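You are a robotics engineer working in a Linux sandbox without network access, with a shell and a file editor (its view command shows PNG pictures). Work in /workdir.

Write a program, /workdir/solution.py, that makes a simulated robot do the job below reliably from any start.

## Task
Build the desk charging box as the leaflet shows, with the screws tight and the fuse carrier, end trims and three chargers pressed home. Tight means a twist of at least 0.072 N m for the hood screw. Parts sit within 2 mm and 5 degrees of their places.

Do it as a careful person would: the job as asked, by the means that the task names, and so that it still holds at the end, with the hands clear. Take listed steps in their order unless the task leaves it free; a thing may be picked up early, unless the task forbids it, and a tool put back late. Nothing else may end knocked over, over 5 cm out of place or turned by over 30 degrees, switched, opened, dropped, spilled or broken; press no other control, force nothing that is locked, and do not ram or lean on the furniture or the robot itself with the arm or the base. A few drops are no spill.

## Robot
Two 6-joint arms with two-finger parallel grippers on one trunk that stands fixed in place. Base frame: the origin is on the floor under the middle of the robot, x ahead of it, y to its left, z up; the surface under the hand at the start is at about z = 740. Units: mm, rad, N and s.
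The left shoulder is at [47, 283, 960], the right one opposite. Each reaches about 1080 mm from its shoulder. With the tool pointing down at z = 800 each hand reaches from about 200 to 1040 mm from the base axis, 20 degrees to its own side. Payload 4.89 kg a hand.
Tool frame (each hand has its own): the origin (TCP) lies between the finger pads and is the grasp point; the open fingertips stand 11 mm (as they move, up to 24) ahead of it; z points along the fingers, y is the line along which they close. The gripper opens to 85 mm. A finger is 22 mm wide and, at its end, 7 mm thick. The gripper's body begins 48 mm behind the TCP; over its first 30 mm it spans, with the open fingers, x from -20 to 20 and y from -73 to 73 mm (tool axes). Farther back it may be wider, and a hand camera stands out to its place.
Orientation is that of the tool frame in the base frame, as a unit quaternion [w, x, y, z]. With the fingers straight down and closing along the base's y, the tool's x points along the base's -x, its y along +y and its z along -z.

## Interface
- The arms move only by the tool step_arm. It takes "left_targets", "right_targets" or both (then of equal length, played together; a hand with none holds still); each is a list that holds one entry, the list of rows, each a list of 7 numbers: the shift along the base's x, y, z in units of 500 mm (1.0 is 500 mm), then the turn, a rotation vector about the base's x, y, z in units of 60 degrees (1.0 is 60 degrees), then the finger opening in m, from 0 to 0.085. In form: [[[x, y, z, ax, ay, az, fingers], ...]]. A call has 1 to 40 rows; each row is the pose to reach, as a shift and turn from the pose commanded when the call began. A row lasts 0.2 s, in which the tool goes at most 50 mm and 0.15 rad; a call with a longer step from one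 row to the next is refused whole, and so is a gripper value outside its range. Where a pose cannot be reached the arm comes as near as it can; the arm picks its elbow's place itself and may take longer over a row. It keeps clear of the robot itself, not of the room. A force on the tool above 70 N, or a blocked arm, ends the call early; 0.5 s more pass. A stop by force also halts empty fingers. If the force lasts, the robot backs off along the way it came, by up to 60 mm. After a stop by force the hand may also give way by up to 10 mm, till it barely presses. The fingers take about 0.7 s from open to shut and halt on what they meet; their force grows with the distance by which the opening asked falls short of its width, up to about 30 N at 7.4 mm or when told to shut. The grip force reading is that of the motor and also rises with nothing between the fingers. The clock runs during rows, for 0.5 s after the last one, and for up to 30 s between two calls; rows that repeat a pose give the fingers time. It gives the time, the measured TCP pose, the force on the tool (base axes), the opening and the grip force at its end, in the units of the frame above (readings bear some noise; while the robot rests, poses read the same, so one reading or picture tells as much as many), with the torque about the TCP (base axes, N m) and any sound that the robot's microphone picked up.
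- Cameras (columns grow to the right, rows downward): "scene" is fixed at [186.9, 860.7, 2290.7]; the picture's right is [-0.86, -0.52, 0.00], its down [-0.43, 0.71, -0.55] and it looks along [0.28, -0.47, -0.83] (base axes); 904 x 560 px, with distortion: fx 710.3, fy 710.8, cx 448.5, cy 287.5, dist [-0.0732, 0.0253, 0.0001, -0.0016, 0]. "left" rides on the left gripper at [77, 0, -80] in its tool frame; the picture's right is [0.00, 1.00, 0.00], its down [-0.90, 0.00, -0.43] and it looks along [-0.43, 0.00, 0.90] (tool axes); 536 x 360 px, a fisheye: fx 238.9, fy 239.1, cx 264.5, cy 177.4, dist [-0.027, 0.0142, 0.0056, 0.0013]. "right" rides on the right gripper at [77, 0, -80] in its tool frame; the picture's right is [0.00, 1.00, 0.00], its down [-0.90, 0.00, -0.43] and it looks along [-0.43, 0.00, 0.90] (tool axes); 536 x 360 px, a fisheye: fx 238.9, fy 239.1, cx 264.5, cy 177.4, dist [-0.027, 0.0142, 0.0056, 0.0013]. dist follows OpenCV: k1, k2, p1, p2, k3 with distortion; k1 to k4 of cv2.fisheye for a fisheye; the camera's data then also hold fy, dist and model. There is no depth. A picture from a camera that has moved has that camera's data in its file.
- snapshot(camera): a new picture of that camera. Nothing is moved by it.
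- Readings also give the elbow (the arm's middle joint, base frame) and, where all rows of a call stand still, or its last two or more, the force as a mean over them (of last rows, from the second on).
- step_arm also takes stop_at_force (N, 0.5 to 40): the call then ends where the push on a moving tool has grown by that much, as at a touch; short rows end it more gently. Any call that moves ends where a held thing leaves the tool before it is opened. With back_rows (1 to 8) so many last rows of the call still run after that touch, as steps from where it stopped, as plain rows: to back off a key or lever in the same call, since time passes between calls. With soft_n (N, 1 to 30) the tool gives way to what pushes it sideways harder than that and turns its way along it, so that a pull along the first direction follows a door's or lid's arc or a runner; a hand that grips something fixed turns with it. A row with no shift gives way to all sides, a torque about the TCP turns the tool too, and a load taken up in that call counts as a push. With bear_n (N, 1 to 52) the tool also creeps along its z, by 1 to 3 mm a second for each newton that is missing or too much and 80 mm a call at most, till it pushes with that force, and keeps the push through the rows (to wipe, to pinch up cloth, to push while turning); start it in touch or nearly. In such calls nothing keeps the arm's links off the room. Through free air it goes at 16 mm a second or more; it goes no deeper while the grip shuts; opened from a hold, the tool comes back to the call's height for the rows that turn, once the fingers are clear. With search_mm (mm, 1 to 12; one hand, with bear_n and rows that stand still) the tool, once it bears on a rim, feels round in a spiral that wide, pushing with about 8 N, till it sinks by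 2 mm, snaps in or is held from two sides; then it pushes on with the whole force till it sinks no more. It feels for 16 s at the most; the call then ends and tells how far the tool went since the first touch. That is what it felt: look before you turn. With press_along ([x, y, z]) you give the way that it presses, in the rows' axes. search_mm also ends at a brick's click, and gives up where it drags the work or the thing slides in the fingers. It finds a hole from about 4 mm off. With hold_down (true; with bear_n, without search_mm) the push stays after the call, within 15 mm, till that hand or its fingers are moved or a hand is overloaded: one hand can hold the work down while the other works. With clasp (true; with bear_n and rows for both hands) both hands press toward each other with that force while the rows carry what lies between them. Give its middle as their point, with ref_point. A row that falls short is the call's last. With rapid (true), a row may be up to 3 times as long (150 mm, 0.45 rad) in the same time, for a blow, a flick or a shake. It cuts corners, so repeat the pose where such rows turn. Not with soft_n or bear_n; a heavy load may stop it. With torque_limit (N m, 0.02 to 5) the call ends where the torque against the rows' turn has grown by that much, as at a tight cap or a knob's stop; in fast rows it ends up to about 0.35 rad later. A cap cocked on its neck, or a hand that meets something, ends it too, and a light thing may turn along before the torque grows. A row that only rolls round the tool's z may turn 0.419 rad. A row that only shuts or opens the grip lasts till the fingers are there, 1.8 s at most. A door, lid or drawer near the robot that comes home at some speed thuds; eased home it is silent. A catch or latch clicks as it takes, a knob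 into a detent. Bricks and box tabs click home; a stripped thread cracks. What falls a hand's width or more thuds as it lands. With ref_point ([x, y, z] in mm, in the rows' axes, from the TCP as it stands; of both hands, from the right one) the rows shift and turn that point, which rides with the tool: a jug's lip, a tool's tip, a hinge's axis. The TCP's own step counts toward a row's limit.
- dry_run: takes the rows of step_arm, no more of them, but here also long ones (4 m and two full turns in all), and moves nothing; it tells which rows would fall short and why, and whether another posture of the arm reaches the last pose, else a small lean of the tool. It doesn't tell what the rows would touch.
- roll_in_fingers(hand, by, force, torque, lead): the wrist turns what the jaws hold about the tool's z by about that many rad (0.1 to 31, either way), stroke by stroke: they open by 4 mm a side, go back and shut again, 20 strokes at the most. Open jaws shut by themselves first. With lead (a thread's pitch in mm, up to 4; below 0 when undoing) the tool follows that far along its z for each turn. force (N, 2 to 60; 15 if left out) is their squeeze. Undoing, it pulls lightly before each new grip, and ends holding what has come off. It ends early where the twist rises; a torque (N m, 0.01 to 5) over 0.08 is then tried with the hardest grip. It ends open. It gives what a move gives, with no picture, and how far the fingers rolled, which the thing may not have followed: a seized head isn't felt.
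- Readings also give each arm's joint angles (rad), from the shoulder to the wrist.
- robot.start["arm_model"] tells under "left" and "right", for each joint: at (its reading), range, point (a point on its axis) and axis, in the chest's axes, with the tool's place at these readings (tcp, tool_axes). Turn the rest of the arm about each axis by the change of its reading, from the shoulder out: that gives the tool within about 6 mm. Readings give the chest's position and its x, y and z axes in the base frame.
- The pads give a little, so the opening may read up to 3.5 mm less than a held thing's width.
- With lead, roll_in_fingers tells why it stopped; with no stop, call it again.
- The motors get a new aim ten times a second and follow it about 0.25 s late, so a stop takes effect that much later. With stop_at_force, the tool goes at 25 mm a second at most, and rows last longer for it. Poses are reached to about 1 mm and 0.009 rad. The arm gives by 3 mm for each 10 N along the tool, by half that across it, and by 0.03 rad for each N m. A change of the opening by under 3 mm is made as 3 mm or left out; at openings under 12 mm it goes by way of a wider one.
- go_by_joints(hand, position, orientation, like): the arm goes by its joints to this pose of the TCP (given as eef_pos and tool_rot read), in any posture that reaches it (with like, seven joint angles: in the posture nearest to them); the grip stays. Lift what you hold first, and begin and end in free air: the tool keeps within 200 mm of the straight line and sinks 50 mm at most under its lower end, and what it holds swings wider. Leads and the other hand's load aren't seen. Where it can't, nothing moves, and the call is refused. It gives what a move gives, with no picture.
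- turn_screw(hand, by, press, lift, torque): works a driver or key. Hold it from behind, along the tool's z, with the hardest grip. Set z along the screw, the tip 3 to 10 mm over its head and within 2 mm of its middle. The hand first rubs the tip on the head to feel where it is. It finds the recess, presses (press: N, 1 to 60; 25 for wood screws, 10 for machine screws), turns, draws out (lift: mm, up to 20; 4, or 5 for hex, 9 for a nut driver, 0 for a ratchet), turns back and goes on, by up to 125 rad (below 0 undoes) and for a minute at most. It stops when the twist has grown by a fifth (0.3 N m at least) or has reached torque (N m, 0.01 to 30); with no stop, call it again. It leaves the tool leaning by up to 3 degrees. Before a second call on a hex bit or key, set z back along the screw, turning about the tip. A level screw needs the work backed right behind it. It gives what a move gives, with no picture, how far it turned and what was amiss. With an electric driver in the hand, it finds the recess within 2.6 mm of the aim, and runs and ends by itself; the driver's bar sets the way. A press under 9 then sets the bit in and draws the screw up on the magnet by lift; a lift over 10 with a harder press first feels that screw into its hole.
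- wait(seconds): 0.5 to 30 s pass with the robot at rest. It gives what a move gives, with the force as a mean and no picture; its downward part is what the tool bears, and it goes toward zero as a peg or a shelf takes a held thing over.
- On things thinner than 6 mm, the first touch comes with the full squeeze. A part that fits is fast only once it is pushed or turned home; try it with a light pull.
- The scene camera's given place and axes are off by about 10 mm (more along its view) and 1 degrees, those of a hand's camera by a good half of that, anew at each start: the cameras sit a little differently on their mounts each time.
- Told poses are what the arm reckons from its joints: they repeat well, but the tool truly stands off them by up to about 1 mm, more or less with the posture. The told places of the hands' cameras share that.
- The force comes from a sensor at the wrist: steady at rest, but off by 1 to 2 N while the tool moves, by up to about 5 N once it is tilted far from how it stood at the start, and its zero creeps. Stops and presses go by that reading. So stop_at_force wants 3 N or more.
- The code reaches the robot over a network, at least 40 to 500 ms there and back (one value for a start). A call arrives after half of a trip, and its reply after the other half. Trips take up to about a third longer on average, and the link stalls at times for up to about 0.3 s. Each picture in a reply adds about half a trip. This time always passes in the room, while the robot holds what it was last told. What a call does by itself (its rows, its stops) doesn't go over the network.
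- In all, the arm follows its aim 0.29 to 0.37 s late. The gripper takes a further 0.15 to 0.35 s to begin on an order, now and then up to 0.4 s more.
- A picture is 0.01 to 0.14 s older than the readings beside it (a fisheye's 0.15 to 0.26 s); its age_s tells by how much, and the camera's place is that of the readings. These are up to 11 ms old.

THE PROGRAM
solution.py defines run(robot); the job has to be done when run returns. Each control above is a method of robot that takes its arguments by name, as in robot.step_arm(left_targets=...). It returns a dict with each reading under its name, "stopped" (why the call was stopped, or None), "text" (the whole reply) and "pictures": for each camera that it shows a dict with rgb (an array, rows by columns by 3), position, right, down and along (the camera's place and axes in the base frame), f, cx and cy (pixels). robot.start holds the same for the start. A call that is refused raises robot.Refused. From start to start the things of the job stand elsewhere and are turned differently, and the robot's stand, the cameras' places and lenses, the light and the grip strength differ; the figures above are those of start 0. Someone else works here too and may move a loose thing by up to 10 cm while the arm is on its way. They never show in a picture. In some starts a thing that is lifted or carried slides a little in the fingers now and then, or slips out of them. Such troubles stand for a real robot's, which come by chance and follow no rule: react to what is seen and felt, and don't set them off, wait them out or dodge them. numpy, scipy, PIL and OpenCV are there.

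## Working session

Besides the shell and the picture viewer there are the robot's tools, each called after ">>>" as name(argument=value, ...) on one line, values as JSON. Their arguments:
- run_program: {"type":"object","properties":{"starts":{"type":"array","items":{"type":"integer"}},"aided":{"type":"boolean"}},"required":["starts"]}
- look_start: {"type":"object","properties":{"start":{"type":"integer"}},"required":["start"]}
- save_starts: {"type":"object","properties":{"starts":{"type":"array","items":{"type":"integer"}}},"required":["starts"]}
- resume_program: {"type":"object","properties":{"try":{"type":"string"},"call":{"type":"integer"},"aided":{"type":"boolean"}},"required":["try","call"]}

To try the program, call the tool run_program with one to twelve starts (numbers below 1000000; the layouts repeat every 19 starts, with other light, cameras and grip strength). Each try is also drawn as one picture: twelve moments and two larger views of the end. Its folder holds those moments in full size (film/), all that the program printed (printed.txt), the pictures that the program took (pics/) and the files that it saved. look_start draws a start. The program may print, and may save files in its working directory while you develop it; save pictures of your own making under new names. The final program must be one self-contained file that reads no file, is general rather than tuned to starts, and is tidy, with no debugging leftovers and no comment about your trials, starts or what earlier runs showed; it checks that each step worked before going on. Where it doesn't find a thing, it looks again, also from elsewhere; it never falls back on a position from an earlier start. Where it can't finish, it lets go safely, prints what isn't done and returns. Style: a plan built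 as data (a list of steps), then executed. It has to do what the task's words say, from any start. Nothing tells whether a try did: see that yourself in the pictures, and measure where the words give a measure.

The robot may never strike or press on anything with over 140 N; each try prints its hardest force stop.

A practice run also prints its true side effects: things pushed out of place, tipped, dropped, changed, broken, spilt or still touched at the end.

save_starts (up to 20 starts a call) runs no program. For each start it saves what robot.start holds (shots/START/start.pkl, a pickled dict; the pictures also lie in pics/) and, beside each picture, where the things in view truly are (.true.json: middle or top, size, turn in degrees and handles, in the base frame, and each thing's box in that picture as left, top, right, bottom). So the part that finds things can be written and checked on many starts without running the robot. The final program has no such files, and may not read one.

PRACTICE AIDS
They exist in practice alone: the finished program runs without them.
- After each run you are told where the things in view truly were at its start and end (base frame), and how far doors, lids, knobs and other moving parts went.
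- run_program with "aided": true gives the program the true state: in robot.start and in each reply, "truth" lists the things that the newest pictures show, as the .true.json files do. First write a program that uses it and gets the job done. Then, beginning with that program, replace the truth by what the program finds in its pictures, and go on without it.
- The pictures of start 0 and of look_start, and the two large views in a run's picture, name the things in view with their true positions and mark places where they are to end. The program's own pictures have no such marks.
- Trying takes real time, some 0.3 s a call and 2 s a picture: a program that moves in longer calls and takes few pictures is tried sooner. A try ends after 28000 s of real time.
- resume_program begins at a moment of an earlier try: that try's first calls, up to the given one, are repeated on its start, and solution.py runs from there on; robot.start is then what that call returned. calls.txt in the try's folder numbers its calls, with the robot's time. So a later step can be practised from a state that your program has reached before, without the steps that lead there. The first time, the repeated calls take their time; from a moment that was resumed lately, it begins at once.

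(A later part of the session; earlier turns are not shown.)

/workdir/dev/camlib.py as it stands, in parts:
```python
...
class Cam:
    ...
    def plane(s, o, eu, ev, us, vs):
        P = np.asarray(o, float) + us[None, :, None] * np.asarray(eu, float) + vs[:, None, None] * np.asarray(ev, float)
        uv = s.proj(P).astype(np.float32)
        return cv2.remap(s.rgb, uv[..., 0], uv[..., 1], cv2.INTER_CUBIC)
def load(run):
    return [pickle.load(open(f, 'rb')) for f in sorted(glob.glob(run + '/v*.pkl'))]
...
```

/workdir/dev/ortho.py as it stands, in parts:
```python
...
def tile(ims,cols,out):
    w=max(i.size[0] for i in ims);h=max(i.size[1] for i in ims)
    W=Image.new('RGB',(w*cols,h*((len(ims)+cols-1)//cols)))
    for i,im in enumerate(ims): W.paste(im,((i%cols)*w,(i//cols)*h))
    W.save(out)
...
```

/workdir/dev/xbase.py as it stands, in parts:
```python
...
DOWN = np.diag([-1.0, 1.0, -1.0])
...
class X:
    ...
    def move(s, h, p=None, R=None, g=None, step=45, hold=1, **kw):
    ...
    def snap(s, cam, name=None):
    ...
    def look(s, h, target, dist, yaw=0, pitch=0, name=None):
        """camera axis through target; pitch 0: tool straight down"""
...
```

View /workdir/pics/a.png

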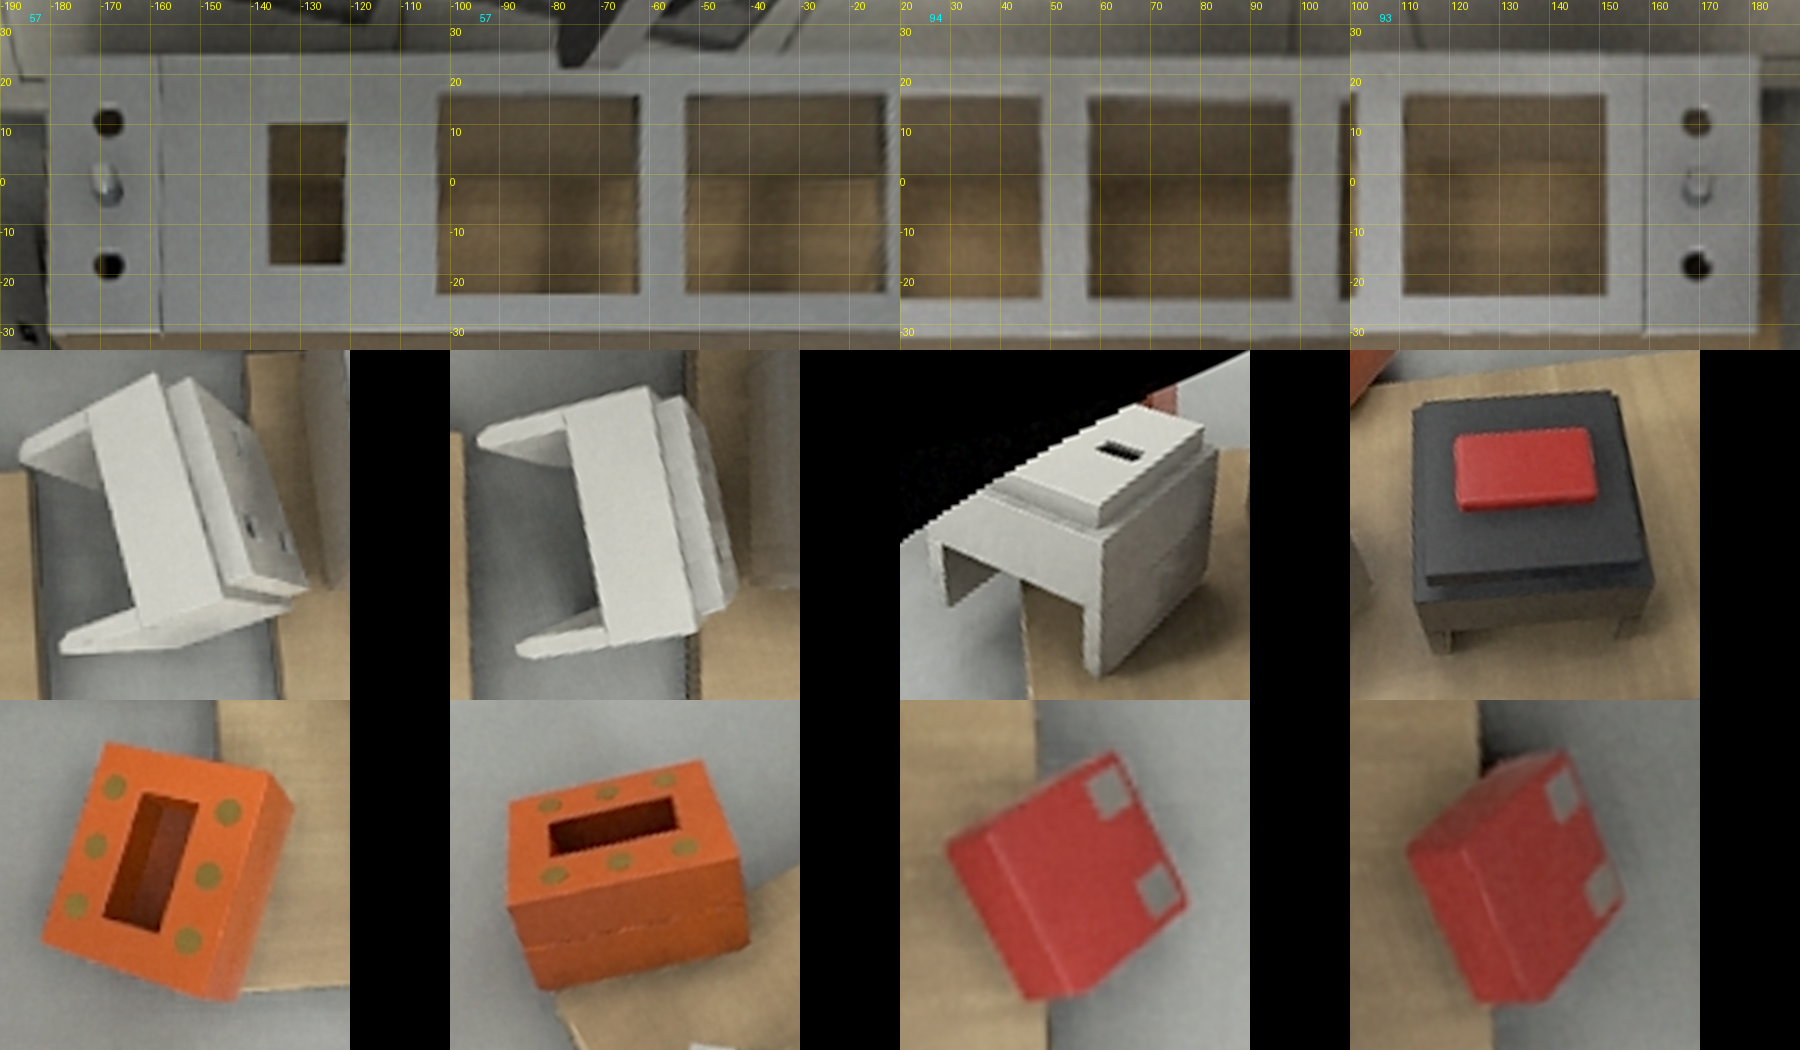

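>>> save_starts(starts=[19,20,21,22,23,24,25,26,27,28,29,30,31,32,33,34,35,36,37,38])

```text
shots/19: start.pkl, pics/000_scene.true.json, pics/000_right.true.json, pics/000_left.true.json
shots/20: start.pkl, pics/000_scene.true.json, pics/000_right.true.json, pics/000_left.true.json
shots/21: start.pkl, pics/000_scene.true.json, pics/000_right.true.json, pics/000_left.true.json
shots/22: start.pkl, pics/000_scene.true.json, pics/000_right.true.json, pics/000_left.true.json
shots/23: start.pkl, pics/000_scene.true.json, pics/000_right.true.json, pics/000_left.true.json
shots/24: start.pkl, pics/000_scene.true.json, pics/000_right.true.json, pics/000_left.true.json
shots/25: start.pkl, pics/000_scene.true.json, pics/000_right.true.json, pics/000_left.true.json
shots/26: start.pkl, pics/000_scene.true.json, pics/000_right.true.json, pics/000_left.true.json
shots/27: start.pkl, pics/000_scene.true.json, pics/000_right.true.json, pics/000_left.true.json
shots/28: start.pkl, pics/000_scene.true.json, pics/000_right.true.json, pics/000_left.true.json
shots/29: start.pkl, pics/000_scene.true.json, pics/000_right.true.json, pics/000_left.true.json
shots/30: start.pkl, pics/000_scene.true.json, pics/000_right.true.json, pics/000_left.true.json
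shots/31: start.pkl, pics/000_scene.true.json, pics/000_right.true.json, pics/000_left.true.json
shots/32: start.pkl, pics/000_scene.true.json, pics/000_right.true.json, pics/000_left.true.json
shots/33: start.pkl, pics/000_scene.true.json, pics/000_right.true.json, pics/000_left.true.json
shots/34: start.pkl, pics/000_scene.true.json, pics/000_right.true.json, pics/000_left.true.json
shots/35: start.pkl, pics/000_scene.true.json, pics/000_right.true.json, pics/000_left.true.json
shots/36: start.pkl, pics/000_scene.true.json, pics/000_right.true.json, pics/000_left.true.json
shots/37: start.pkl, pics/000_scene.true.json, pics/000_right.true.json, pics/000_left.true.json
shots/38: start.pkl, pics/000_scene.true.json, pics/000_right.true.json, pics/000_left.true.json
```

```bash
cd /workdir; python3 - <<'E'
import pickle, numpy as np, cv2, json
from PIL import Image, ImageDraw
L=[]
for s in range(39):
    d=pickle.load(open(f'shots/{s}/start.pkl','rb'))
    for c in ('left','right'):
        p=d['pictures'][c]['rgb']; m=np.median(p[60:130,200:330].reshape(-1,3),0)
        g=cv2.cvtColor(p,cv2.COLOR_RGB2GRAY).astype(np.float32); gx=np.hypot(cv2.Sobel(g,-1,1,0),cv2.Sobel(g,-1,0,1))/8
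        L.append((m.mean(),np.percentile(gx,99.5)/m.mean(),m[0]/m[2],s,c,p))
print('bright',sorted(int(l[0]) for l in L)); print('cast',sorted(round(l[2],2) for l in L))
sel=sorted(L,key=lambda l:-l[0])[:3]+sorted(L,key=lambda l:l[0])[:2]+sorted(L,key=lambda l:l[1])[:2]+sorted(L,key=lambda l:l[2])[:1]+sorted(L,key=lambda l:-l[2])[:1]
W=Image.new('RGB',(536*3,1080))
for i,l in enumerate(sel):
    im=Image.fromarray(l[5]); ImageDraw.Draw(im).text((2,2),f'{l[3]} {l[4]}',fill=(255,255,0)); W.paste(im,(i%3*536,i//3*360))
W.save('pics/a.png')
for s in (19,20,38):
    print(s,[(t['name'],t['centre']) for t in json.load(open(f'shots/{s}/pics/000_scene.true.json'))['things']][:7])
import sys; sys.path.insert(0,'dev')
from camlib import *
V=load('runs/004_start0')
print([tuple(np.median(v['pic']['rgb'][300:330,80:100].reshape(-1,3),0).astype(int).tolist()) for v in V[:60:4]])
E
```

```text
bright [110, 111, 113, 115, 115, 117, 117, 119, 122, 122, 127, 130, 130, 130, 131, 132, 132, 133, 133, 133, 134, 136, 136, 136, 136, 136, 136, 137, 137, 138, 138, 139, 139, 139, 139, 140, 140, 141, 142, 142, 143, 144, 144, 144, 144, 145, 146, 146, 146, 147, 148, 149, 149, 149, 149, 149, 151, 152, 152, 153, 154, 155, 156, 156, 158, 158, 160, 161, 163, 167, 171, 174, 174, 175, 177, 181, 183, 207]
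cast [np.float64(0.88), np.float64(0.89), np.float64(0.9), np.float64(0.92), np.float64(0.94), np.float64(0.94), np.float64(0.94), np.float64(0.95), np.float64(0.96), np.float64(0.96), np.float64(0.96), np.float64(0.97), np.float64(0.97), np.float64(0.97), np.float64(0.97), np.float64(0.98), np.float64(0.99), np.float64(0.99), np.float64(0.99), np.float64(0.99), np.float64(1.0), np.float64(1.0), np.float64(1.0), np.float64(1.01), np.float64(1.01), np.float64(1.01), np.float64(1.01), np.float64(1.01), np.float64(1.01), np.float64(1.02), np.float64(1.02), np.float64(1.02), np.float64(1.02), np.float64(1.02), np.float64(1.02), np.float64(1.03), np.float64(1.04), np.float64(1.04), np.float64(1.04), np.float64(1.04), np.float64(1.04), np.float64(1.04), np.float64(1.05), np.float64(1.05), np.float64(1.05), np.float64(1.06), np.float64(1.06), np.float64(1.06), np.float64(1.06), np.float64(1.07), np.float64(1.07), np.float64(1.07), np.float64(1.07), np.float64(1.08), np.float64(1.09), np.float64(1.09), np.float64(1.09), np.float64(1.09), np.float64(1.09), np.float64(1.1), np.float64(1.11), np.float64(1.17), np.float64(1.17), np.float64(1.2), np.float64(1.2), np.float64(1.28), np.float64(1.28), np.float64(1.28), np.float64(1.3), np.float64(1.31), np.float64(1.35), np.float64(1.49), np.float64(1.52), np.float64(1.53), np.float64(1.55), np.float64(1.66), np.float64(1.69), np.float64(1.72)]
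19 [('charging box foot', [672.0, 4.0, 762.0]), ('green busbar', [797.0, -15.0, 767.0]), ('brown busbar', [833.0, -15.0, 771.0]), ('blue busbar', [869.0, -15.0, 771.0]), ('fuse block', [685.0, 438.0, 761.0]), ('switch module', [744.0, 365.0, 774.0]), ('socket module', [676.0, 358.0, 772.0])]
20 [('charging box foot', [600.0, -14.0, 762.0]), ('green busbar', [697.0, -15.0, 767.0]), ('brown busbar', [733.0, -15.0, 771.0]), ('blue busbar', [769.0, -15.0, 771.0]), ('fuse block', [729.0, 235.0, 765.0]), ('switch module', [707.0, 418.0, 774.0]), ('socket module', [801.0, 438.0, 766.0])]
38 [('charging box foot', [672.0, 4.0, 762.0]), ('green busbar', [797.0, -15.0, 767.0]), ('brown busbar', [833.0, -15.0, 771.0]), ('blue busbar', [869.0, -15.0, 771.0]), ('fuse block', [685.0, 438.0, 761.0]), ('switch module', [744.0, 365.0, 774.0]), ('socket module', [676.0, 358.0, 772.0])]
[(16, 17, 17), (18, 18, 17), (17, 17, 16), (17, 18, 17), (19, 19, 19), (25, 26, 25), (16, 16, 15), (18, 17, 16), (22, 23, 22), (17, 17, 15), (16, 16, 15), (20, 20, 19), (15, 15, 14), (16, 16, 15), (20, 19, 18)]
```

View /workdir/pics/a.png

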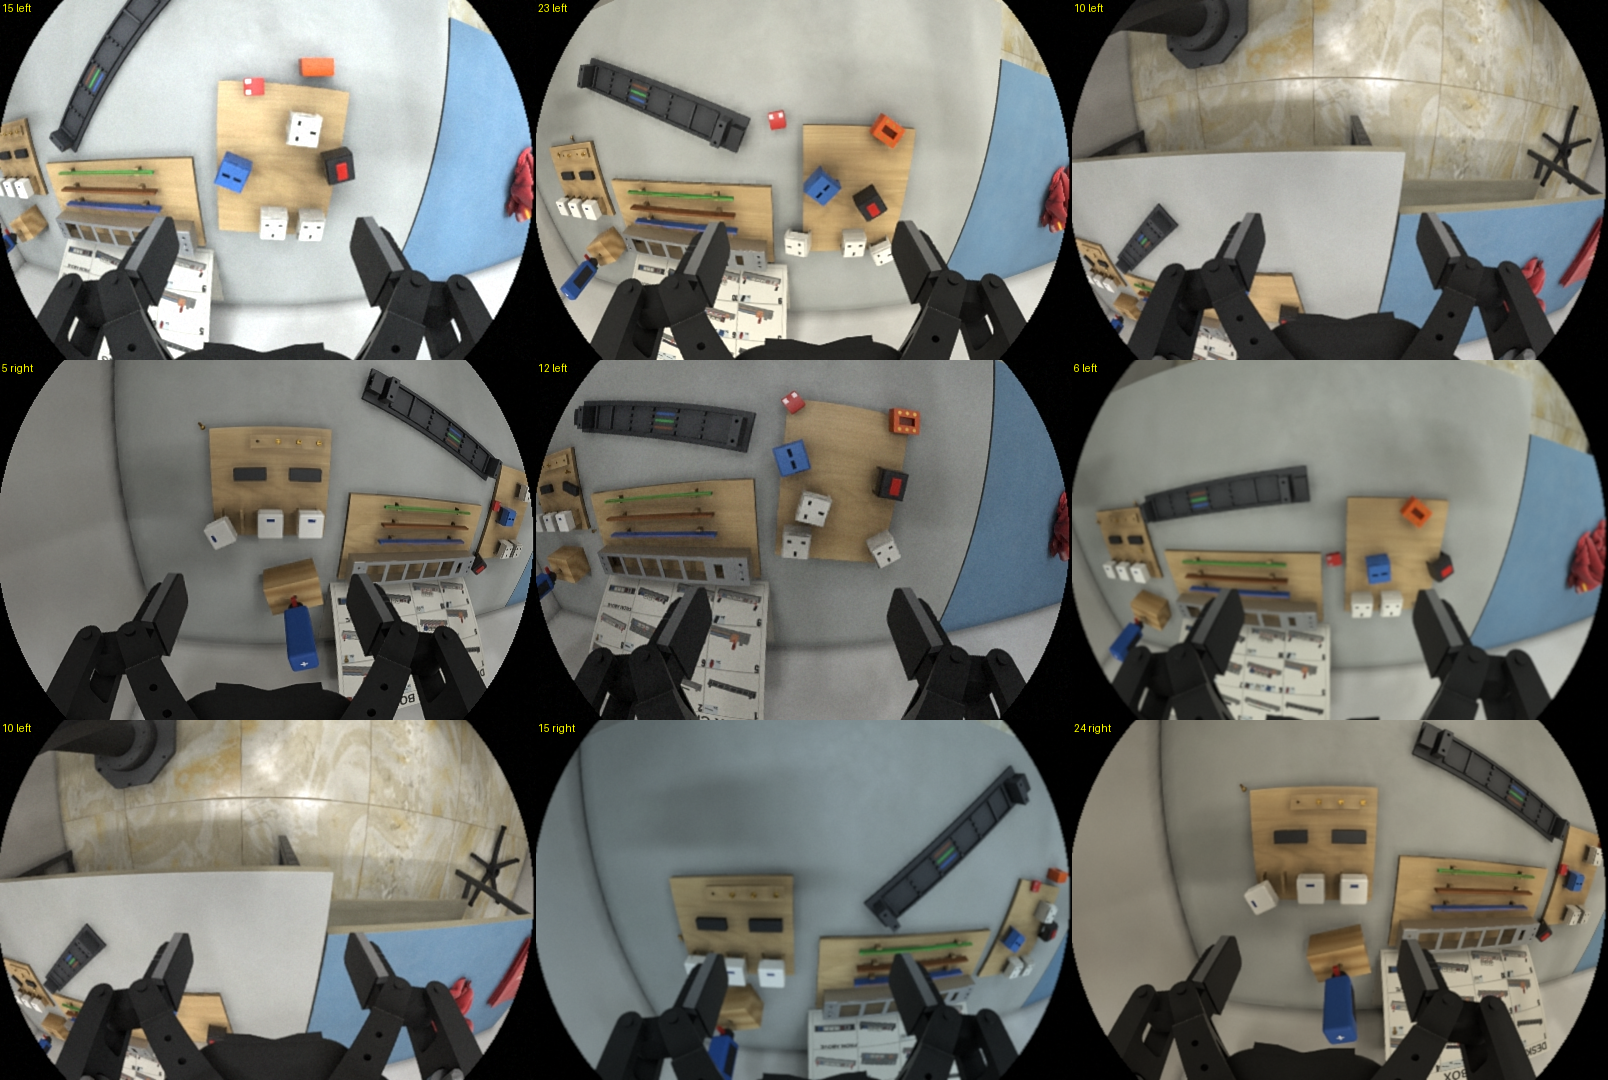

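```bash
cd /workdir; python3 - <<'E'
import sys; sys.path.insert(0,'dev')
from ortho import *
import json
ims=[]
for s in range(19):
    d=pickle.load(open(f'shots/{s}/start.pkl','rb'))
    t=[t for c in ('scene','left','right') for t in json.load(open(f'shots/{s}/pics/000_{c}.true.json'))['things'] if t['name']=='green busbar'][0]['centre']
    c=Cam(d['pictures']['right'])
    us=np.arange(t[1]-150,t[1]-530,-1.2); vs=np.arange(t[0]+220,t[0]-190,-1.2)
    im=c.plane([0,0,775],[0,1,0],[1,0,0],us,vs); im=np.clip(im*(150/np.median(im)),0,255).astype(np.uint8)
    im=Image.fromarray(im); ImageDraw.Draw(im).text((2,2),f"{s} {d['right_eef_pos']}",fill=(255,255,0)); ims.append(im)
tile(ims,5,'pics/a.png')
for s in range(19):
    d=pickle.load(open(f'shots/{s}/start.pkl','rb')); print(s,d['left_eef_pos'],d['left_tool_rot'],d['right_eef_pos'],d['right_tool_rot'])
E
```

```text
0 [610.2, 234.2, 1079.8] [0.0, 0.0, 1.0, 0.0] [693.6, -280.0, 1029.5] [0.0, 0.0, 1.0, 0.0]
1 [692.0, 215.7, 985.4] [0.001, 0.0, 1.0, 0.0] [587.2, -286.3, 1072.7] [0.001, 0.0, 1.0, 0.0]
2 [533.7, 171.5, 1045.3] [0.001, 0.0, 1.0, 0.0] [523.5, -200.3, 1074.6] [0.0, 0.0, 1.0, 0.0]
3 [531.8, 176.8, 1070.2] [0.0, 0.0, 1.0, 0.0] [589.7, -336.7, 1017.5] [0.0, 0.0, 1.0, 0.001]
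4 [547.3, 121.6, 1051.9] [0.0, 0.0, 1.0, 0.0] [510.5, -339.0, 1063.3] [-0.001, 0.0, 1.0, 0.0]
5 [683.9, 396.3, 1034.4] [0.001, 0.001, 1.0, -0.001] [647.7, -268.0, 1079.3] [0.0, 0.0, 1.0, 0.0]
6 [522.3, 203.8, 1089.8] [0.0, 0.0, 1.0, 0.0] [534.2, -323.3, 1053.2] [0.001, 0.0, 1.0, 0.0]
7 [533.9, 171.7, 1053.2] [0.0, -0.001, 1.0, 0.0] [664.7, -341.9, 985.6] [-0.001, 0.0, 1.0, 0.0]
8 [631.7, 293.2, 1069.4] [0.0, 0.0, 1.0, 0.0] [639.5, -214.1, 1058.6] [0.0, 0.0, 1.0, 0.002]
9 [647.9, 171.6, 1031.5] [0.0, -0.001, 1.0, 0.0] [552.6, -399.8, 1039.2] [0.0, -0.001, 1.0, 0.0]
10 [379.8, 625.4, 998.7] [0.0, 0.0, 1.0, 0.0] [507.1, -238.7, 1064.9] [0.0, 0.0, 1.0, 0.0]
11 [547.4, 121.3, 1071.9] [0.0, 0.0, 1.0, 0.0] [520.0, -357.9, 1074.2] [0.0, 0.0, 1.0, 0.0]
12 [676.6, 254.7, 1059.6] [0.0, 0.0, 1.0, 0.0] [583.3, -293.9, 1019.4] [0.0, 0.0, 1.0, 0.0]
13 [640.3, 148.5, 987.9] [0.0, 0.0, 1.0, -0.001] [552.2, -295.0, 1017.5] [0.0, 0.0, 1.0, 0.0]
14 [705.6, 300.1, 1008.8] [0.0, 0.0, 1.0, 0.0] [598.8, -298.2, 1047.0] [0.0, 0.0, 1.0, 0.0]
15 [664.4, 202.0, 1033.7] [0.0, -0.001, 1.0, 0.0] [572.3, -338.0, 1009.1] [0.0, -0.001, 1.0, 0.0]
16 [536.2, 328.3, 1067.0] [0.001, 0.0, 1.0, 0.0] [587.9, -254.1, 1066.8] [0.0, 0.0, 1.0, 0.0]
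17 [518.5, 213.0, 1028.1] [0.0, 0.0, 1.0, 0.0] [634.3, -240.3, 1067.6] [0.0, 0.002, 1.0, 0.001]
18 [654.7, 216.6, 1058.6] [0.0, -0.001, 1.0, 0.0] [542.0, -322.6, 994.0] [0.0, 0.0, 1.0, 0.0]
```

View /workdir/pics/a.png

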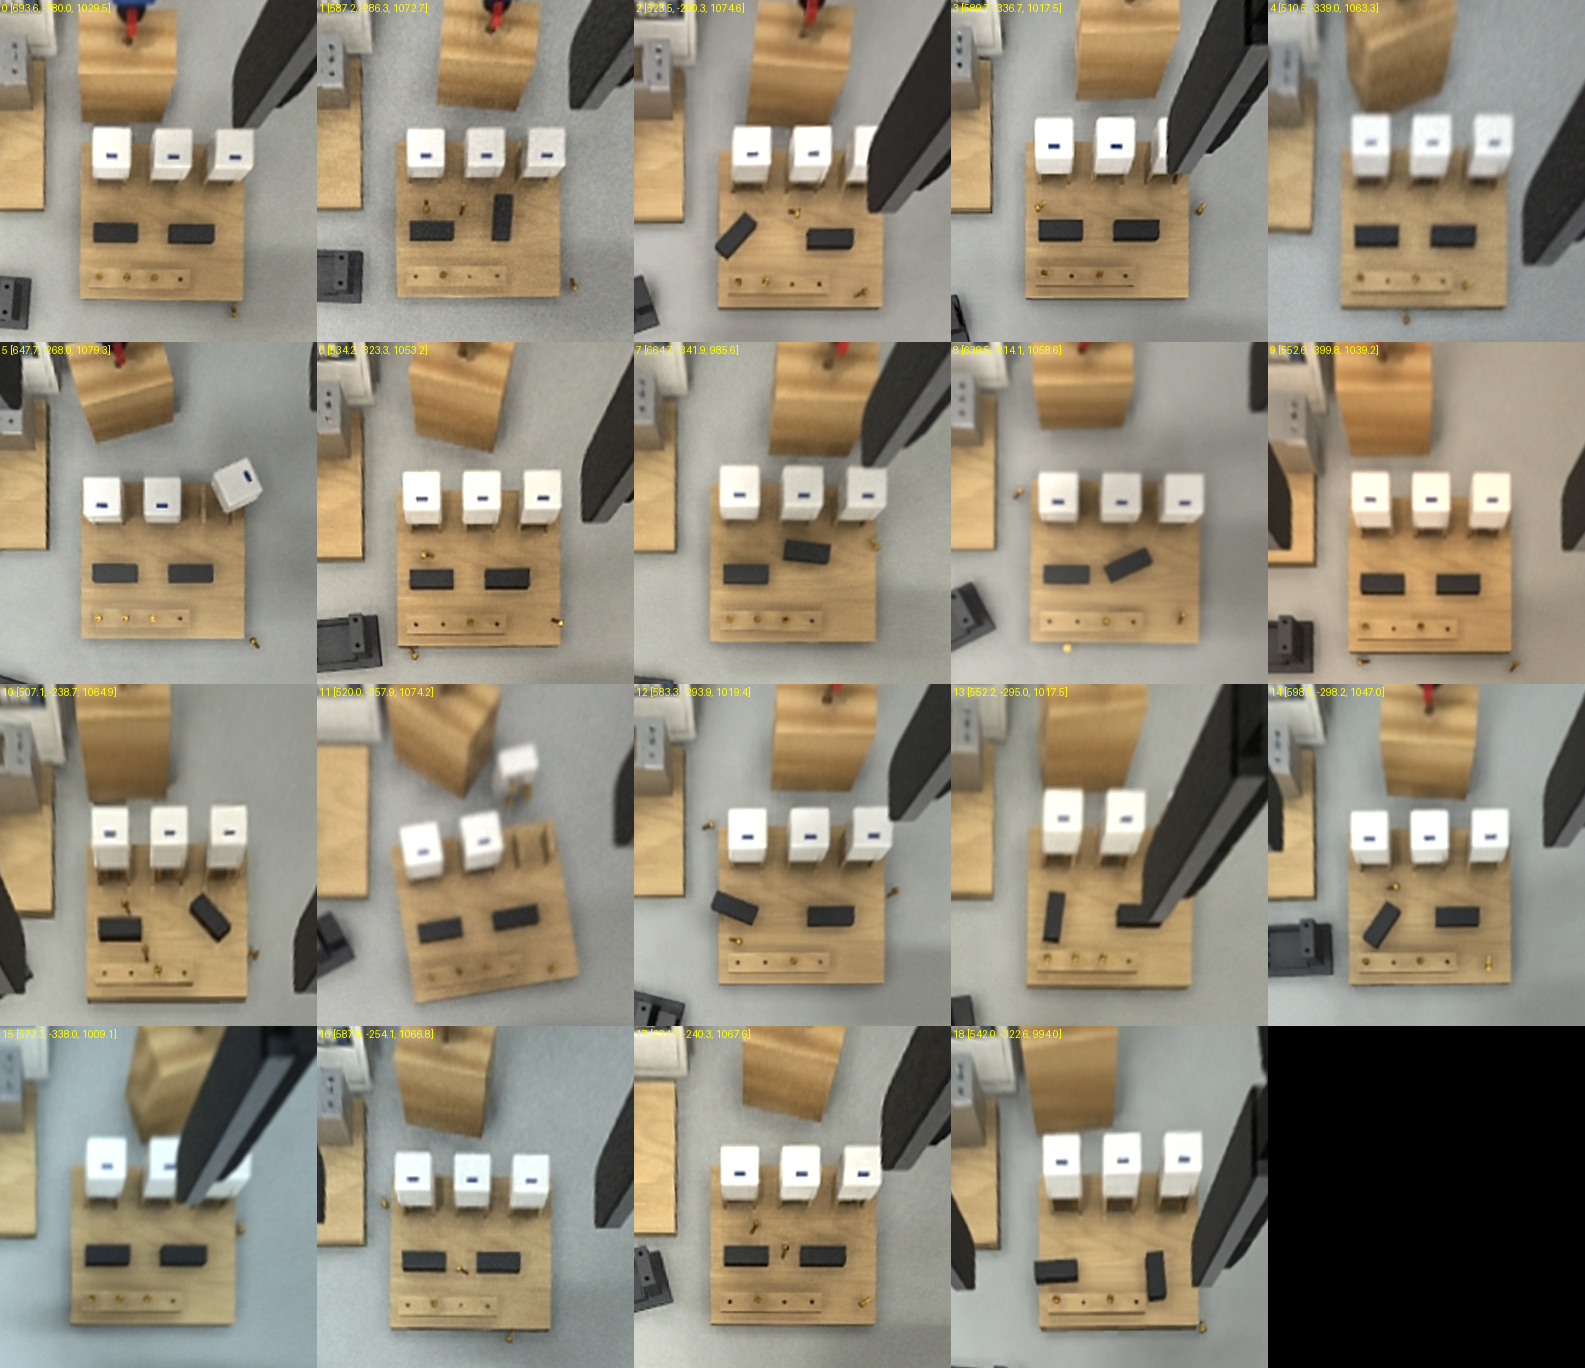

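```bash
cd /workdir
cat > dev/x3.py <<'E'
def run(robot):
    x = X(robot)
    x.move('right', [640, -400, 1060]); x.snap('right', 'survey')
    x.move('left', [640, 400, 1060]); x.snap('left', 'survey')
    for h, sg in (('left', 1), ('right', -1)):
        for p in ([820, 400, 1030], [820, 150, 1030], [660, 100, 1040]):
            x.move(h, [p[0], p[1] * sg, p[2]], DOWN, hold=2); x.snap(h, 'survey')
        t = [t for t in x.snap(h, 'survey')['truth'] if t['name'] == 'charging box foot'][0]['centre']
        for yaw, pitch, d in ((0, 0, 230), (0, 25, 230), (80, 10, 230), (150, 20, 260), (0, -20, 260), (-80, 10, 230)):
            x.look(h, [t[0], t[1] + sg * 60, 750], d, yaw * sg, pitch, 'cal')
        x.move(h, [640, 400 * sg, 1060], DOWN)
E
cat dev/xbase.py dev/x3.py > solution.py
```

```text
(no output)
```

>>> run_program(starts=[1,2,3,5,6,8,10,11,12,13,15,17], aided=true)

```text
start 1: the program ran to its end; ended at 75 s after 44 calls; force stops 0; side effects: none; picture: runs/006_start1/film.png
truly, at the start (base frame, mm): charging box foot middle [600.0, -14.0, 762.0], turned -92.0 degrees; green busbar middle [697.0, -15.0, 767.0], turned -90.0 degrees; brown busbar middle [733.0, -15.0, 771.0], turned -90.0 degrees; blue busbar middle [769.0, -15.0, 771.0], turned -90.0 degrees; fuse block middle [729.0, 235.0, 765.0], turned -178.0 degrees; switch module middle [707.0, 418.0, 774.0], turned 36.0 degrees; socket module middle [801.0, 438.0, 766.0], turned 144.0 degrees; socket module middle [811.0, 349.0, 772.0], turned 52.0 degrees; socket module middle [564.0, 315.0, 766.0], turned -86.0 degrees; usb module middle [644.0, 294.0, 772.0], turned -95.0 degrees; window hood middle [833.0, -15.0, 775.0], turned -90.0 degrees; fuse carrier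 middle [562.0, 217.0, 754.0], turned -102.0 degrees; hood screw middle [680.0, -294.0, 755.0], turned 54.0 degrees; hood screw middle [590.0, -314.0, 760.0], turned -90.0 degrees; hood screw middle [676.0, -339.0, 755.0], turned -144.0 degrees; hood screw middle [582.0, -486.0, 743.0], turned -38.0 degrees
truly, at the end (base frame, mm): charging box foot middle [600.0, -14.0, 762.0], turned -92.0 degrees; green busbar middle [697.0, -15.0, 767.0], turned -90.0 degrees; brown busbar middle [733.0, -15.0, 771.0], turned -90.0 degrees; blue busbar middle [769.0, -15.0, 771.0], turned -90.0 degrees; fuse block middle [729.0, 235.0, 765.0], turned -178.0 degrees; switch module middle [707.0, 418.0, 774.0], turned 36.0 degrees; socket module middle [801.0, 438.0, 766.0], turned 144.0 degrees; socket module middle [811.0, 349.0, 772.0], turned 52.0 degrees; socket module middle [564.0, 315.0, 766.0], turned -86.0 degrees; usb module middle [644.0, 294.0, 772.0], turned -95.0 degrees; window hood middle [833.0, -15.0, 775.0], turned -90.0 degrees; fuse carrier middle [562.0, 217.0, 754.0], turned -102.0 degrees; hood screw middle [680.0, -294.0, 755.0], turned 54.0 degrees; hood screw middle [590.0, -314.0, 760.0], turned -90.0 degrees; hood screw middle [676.0, -339.0, 755.0], turned -144.0 degrees; hood screw middle [582.0, -486.0, 743.0], turned -38.0 degrees
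3 real 1.8 []
snap 3 left survey real 2.0
left to [ 660.  100. 1040.] -> [660.1, 100.4, 1040.0] F [0.0, 0.1, 0.5] w 85.1 stop None t 12.9 real 1.4 []
snap 4 left survey real 2.3
snap 5 left survey real 2.0
left to [578.1  46.  877.7] -> [578.4, 45.8, 878.1] F [-0.4, 0.3, 0.3] w 85.1 stop None t 16.2 real 1.7 []
snap 6 left cal real 1.6
left to [634.1  46.  875. ] -> [634.2, 46.1, 874.9] F [-0.9, 1.4, -0.9] w 85.1 stop None t 18.8 real 1.4 []
snap 7 left cal real 2.6
left to [600.1  46.6 879.6] -> [600.0, 46.6, 879.9] F [-0.8, 0.2, 0.3] w 85.1 stop None t 22.9 real 2.0 []
snap 8 left cal real 2.2
left to [582.5  56.1 907.3] -> [582.8, 55.8, 906.4] F [-0.3, -0.1, 0.8] w 85.1 stop None t 26.5 real 2.3 []
snap 9 left cal real 3.6
left to [514.4  46.  883.5] -> [514.4, 46.1, 884.4] F [-0.2, -0.3, 0.7] w 85.1 stop None t 32.2 real 4.3 []
snap 10 left cal real 3.0
left to [600.1  45.4 879.6] -> [599.4, 45.3, 879.0] F [-0.5, -0.4, 0.1] w 85.1 stop None t 36.2 real 2.2 []
snap 11 left cal real 2.0
left to [ 640.  400. 1060.] -> [640.3, 400.3, 1060.7] F [-0.3, -0.7, 0.1] w 85.1 stop None t 40.1 real 3.1 []
right to [ 820. -400. 1030.] -> [819.6, -399.5, 1029.5] F [-0.3, -0.4, 0.0] w 85.1 stop None t 42.4 real 1.9 []
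snap 12 right survey real 1.0
right to [ 820. -150. 1030.] -> [820.3, -150.0, 1029.7] F [-0.1, -0.3, -0.2] w 85.1 stop None t 45.4 real 1.5 []
snap 13 right survey real 2.1
right to [ 660. -100. 1040.] -> [660.1, -100.3, 1040.3] F [0.8, -0.1, -0.1] w 85.1 stop None t 48.0 real 0.9 []
snap 14 right survey real 1.0
snap 15 right survey real 1.0
right to [578.1 -74.  877.7] -> [577.9, -74.7, 878.1] F [0.6, -0.1, 0.0] w 85.1 stop None t 51.4 real 1.3 []
snap 16 right cal real 1.8
right to [634.1 -74.  875. ] -> [634.1, -73.5, 874.4] F [-0.2, 0.8, -0.1] w 85.1 stop None t 54.1 real 1.2 []
snap 17 right cal real 1.4
right to [600.1 -74.6 879.6] -> [599.9, -74.6, 880.3] F [0.7, 0.4, -0.2] w 85.1 stop None t 58.1 real 2.0 []
snap 18 right cal real 1.6
right to [582.5 -84.1 907.3] -> [583.0, -84.1, 907.3] F [0.6, -0.6, 0.1] w 85.1 stop None t 61.8 real 1.7 []
snap 19 right cal real 1.2
right to [514.4 -74.  883.5] -> [513.9, -74.4, 883.3] F [0.1, -0.9, 0.3] w 85.1 stop None t 67.4 real 3.0 []
snap 20 right cal real 2.1
right to [600.1 -73.4 879.6] -> [600.0, -72.8, 879.3] F [-0.6, -0.1, -0.1] w 85.1 stop None t 71.4 real 2.3 []
snap 21 right cal real 1.4
right to [ 640. -400. 1060.] -> [639.9, -400.5, 1060.3] F [0.1, 0.4, 0.3] w 85.1 stop None t 75.3 real 1.9 []

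start 2: the program ran to its end; ended at 77 s after 44 calls; force stops 0; side effects: none; picture: runs/006_start2/film.png
truly, at the start (base frame, mm): charging box foot middle [562.0, 67.0, 762.0], turned 109.0 degrees; green busbar middle [747.0, 35.0, 767.0], turned -90.0 degrees; brown busbar middle [783.0, 35.0, 771.0], turned -90.0 degrees; blue busbar middle [819.0, 35.0, 771.0], turned -90.0 degrees; fuse block middle [823.0, 474.0, 765.0], turned -43.0 degrees; switch module middle [664.0, 402.0, 774.0], turned -67.0 degrees; socket module middle [676.0, 503.0, 766.0], turned 136.0 degrees; socket module middle [810.0, 366.0, 772.0], turned 85.0 degrees; socket module middle [831.0, 255.0, 766.0], turned -98.0 degrees; usb module middle [745.0, 330.0, 772.0], turned -90.0 degrees; window hood middle [883.0, 35.0, 775.0], turned -90.0 degrees; fuse carrier middle [689.0, 302.0, 758.0], turned 82.0 degrees; hood screw middle [629.0, -385.0, 756.0], turned 113.0 degrees; end trim middle [701.0, -227.0, 758.0], turned -132.0 degrees; end trim middle [697.0, -345.0, 758.0], turned 0.0 degrees; cube charger middle [777.0, -242.0, 778.0], turned -90.0 degrees
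truly, at the end (base frame, mm): charging box foot middle [562.0, 67.0, 762.0], turned 109.0 degrees; green busbar middle [747.0, 35.0, 767.0], turned -90.0 degrees; brown busbar middle [783.0, 35.0, 771.0], turned -90.0 degrees; blue busbar middle [819.0, 35.0, 771.0], turned -90.0 degrees; fuse block middle [823.0, 474.0, 765.0], turned -43.0 degrees; switch module middle [664.0, 402.0, 774.0], turned -67.0 degrees; socket module middle [676.0, 503.0, 766.0], turned 136.0 degrees; socket module middle [810.0, 366.0, 772.0], turned 85.0 degrees; socket module middle [831.0, 255.0, 766.0], turned -98.0 degrees; usb module middle [745.0, 330.0, 772.0], turned -90.0 degrees; window hood middle [883.0, 35.0, 775.0], turned -90.0 degrees; fuse carrier middle [689.0, 302.0, 758.0], turned 82.0 degrees; end trim middle [701.0, -227.0, 758.0], turned -132.0 degrees; end trim middle [697.0, -345.0, 758.0], turned 0.0 degrees; cube charger middle [777.0, -242.0, 778.0], turned -90.0 degrees; cube charger middle [777.0, -310.0, 778.0], turned -90.0 degrees
40.1 127.  877.7] -> [540.2, 128.2, 877.7] F [0.8, -0.8, -0.1] w 85.1 stop None t 17.1 real 2.0 []
snap 6 left cal real 3.5
left to [596.1 127.  875. ] -> [595.8, 126.4, 874.8] F [-0.7, -0.5, 1.9] w 85.1 stop None t 19.8 real 1.7 []
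snap 7 left cal real 1.9
left to [562.1 127.6 879.6] -> [562.6, 128.0, 879.7] F [0.5, -0.3, 0.1] w 85.1 stop None t 23.9 real 2.6 []
snap 8 left cal real 3.3
left to [544.5 137.1 907.3] -> [544.1, 136.9, 907.0] F [1.2, -0.9, -2.3] w 85.1 stop None t 27.5 real 1.6 []
snap 9 left cal real 2.2
left to [476.4 127.  883.5] -> [476.4, 127.0, 883.9] F [1.5, -0.5, -2.9] w 85.1 stop None t 33.2 real 3.5 []
snap 10 left cal real 1.9
left to [562.1 126.4 879.6] -> [562.2, 126.2, 879.7] F [-1.2, 0.2, -0.3] w 85.1 stop None t 37.2 real 1.7 []
snap 11 left cal real 1.7
left to [ 640.  400. 1060.] -> [640.1, 400.2, 1059.9] F [-0.1, -0.4, -0.7] w 85.1 stop None t 41.1 real 1.5 []
right to [ 820. -400. 1030.] -> [820.3, -400.0, 1029.9] F [0.4, -0.1, 0.1] w 85.1 stop None t 43.5 real 2.1 []
snap 12 right survey real 1.1
right to [ 820. -150. 1030.] -> [820.2, -149.9, 1030.2] F [0.5, -0.6, -0.3] w 85.1 stop None t 46.6 real 1.5 []
snap 13 right survey real 1.7
right to [ 660. -100. 1040.] -> [659.6, -100.3, 1040.3] F [0.4, -0.1, -0.3] w 85.1 stop None t 49.2 real 1.0 []
snap 14 right survey real 1.3
snap 15 right survey real 1.7
right to [540.1   7.  877.7] -> [540.7, 7.2, 878.0] F [0.5, -1.2, 0.1] w 85.1 stop None t 52.8 real 1.6 []
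snap 16 right cal real 1.8
right to [596.1   7.  875. ] -> [596.0, 6.7, 875.0] F [1.0, 0.2, 1.1] w 85.1 stop None t 55.5 real 1.3 []
snap 17 right cal real 1.3
right to [562.1   6.4 879.6] -> [562.0, 6.7, 879.0] F [0.6, -1.3, -0.1] w 85.1 stop None t 59.5 real 2.2 []
snap 18 right cal real 2.5
right to [544.5  -3.1 907.3] -> [546.4, -5.1, 907.4] F [-0.2, -1.8, -0.1] w 85.1 stop None t 63.2 real 2.0 []
['right hand out of reach, approached as far as the arm can: row 11 (row 11: joint 6 at its end (1 is at the shoulder); short by 3.0 mm and 0.052 rad)', "right joints allow a turn about the tool's z of: [0.0, -6.109]"]
snap 19 right cal real 1.4
right to [476.4   7.  883.5] -> [476.1, 6.6, 882.5] F [-0.5, -0.8, 0.1] w 85.1 stop None t 68.9 real 3.1 []
snap 20 right cal real 1.6
right to [562.1   7.6 879.6] -> [561.7, 7.4, 879.9] F [-0.3, 0.9, -0.2] w 85.1 stop None t 72.9 real 2.2 []
snap 21 right cal real 1.4
right to [ 640. -400. 1060.] -> [640.1, -400.0, 1060.2] F [0.1, 0.2, -0.3] w 85.1 stop None t 76.8 real 2.0 []

start 3: the program ran to its end; ended at 81 s after 44 calls; force stops 0; side effects: none; picture: runs/006_start3/film.png
truly, at the start (base frame, mm): charging box foot middle [537.0, -34.0, 762.0], turned 105.0 degrees; green busbar middle [747.0, -65.0, 767.0], turned -90.0 degrees; brown busbar middle [783.0, -65.0, 771.0], turned -90.0 degrees; blue busbar middle [819.0, -65.0, 771.0], turned -90.0 degrees; fuse block middle [676.0, 294.0, 765.0], turned 43.0 degrees; switch module middle [650.0, 414.0, 763.0], turned -85.0 degrees; socket module middle [882.0, 388.0, 766.0], turned 131.0 degrees; socket module middle [856.0, 295.0, 772.0], turned 163.0 degrees; socket module middle [845.0, 215.0, 772.0], turned -90.0 degrees; usb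 module middle [710.0, 201.0, 772.0], turned 57.0 degrees; window hood middle [883.0, -65.0, 775.0], turned -90.0 degrees; fuse carrier middle [604.0, 204.0, 753.0], turned -180.0 degrees; hood screw middle [640.0, -398.0, 760.0], turned -90.0 degrees; end trim middle [697.0, -350.0, 758.0], turned 0.0 degrees; end trim middle [697.0, -445.0, 758.0], turned 0.0 degrees; cube charger middle [777.0, -342.0, 778.0], turned -90.0 degrees
truly, at the end (base frame, mm): charging box foot middle [537.0, -34.0, 762.0], turned 105.0 degrees; green busbar middle [747.0, -65.0, 767.0], turned -90.0 degrees; brown busbar middle [783.0, -65.0, 771.0], turned -90.0 degrees; blue busbar middle [819.0, -65.0, 771.0], turned -90.0 degrees; fuse block middle [676.0, 294.0, 765.0], turned 43.0 degrees; switch module middle [650.0, 414.0, 763.0], turned -85.0 degrees; socket module middle [882.0, 388.0, 766.0], turned 131.0 degrees; socket module middle [856.0, 295.0, 772.0], turned 163.0 degrees; socket module middle [845.0, 215.0, 772.0], turned -90.0 degrees; usb module middle [710.0, 201.0, 772.0], turned 57.0 degrees; window hood middle [883.0, -65.0, 775.0], turned -90.0 degrees; fuse carrier middle [604.0, 204.0, 753.0], turned -180.0 degrees; hood screw middle [640.0, -398.0, 760.0], turned -90.0 degrees; end trim middle [697.0, -350.0, 758.0], turned 0.0 degrees; end trim middle [697.0, -445.0, 758.0], turned 0.0 degrees; cube charger middle [777.0, -342.0, 778.0], turned -90.0 degrees
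 11.2 real 1.5 []
snap 3 left survey real 1.6
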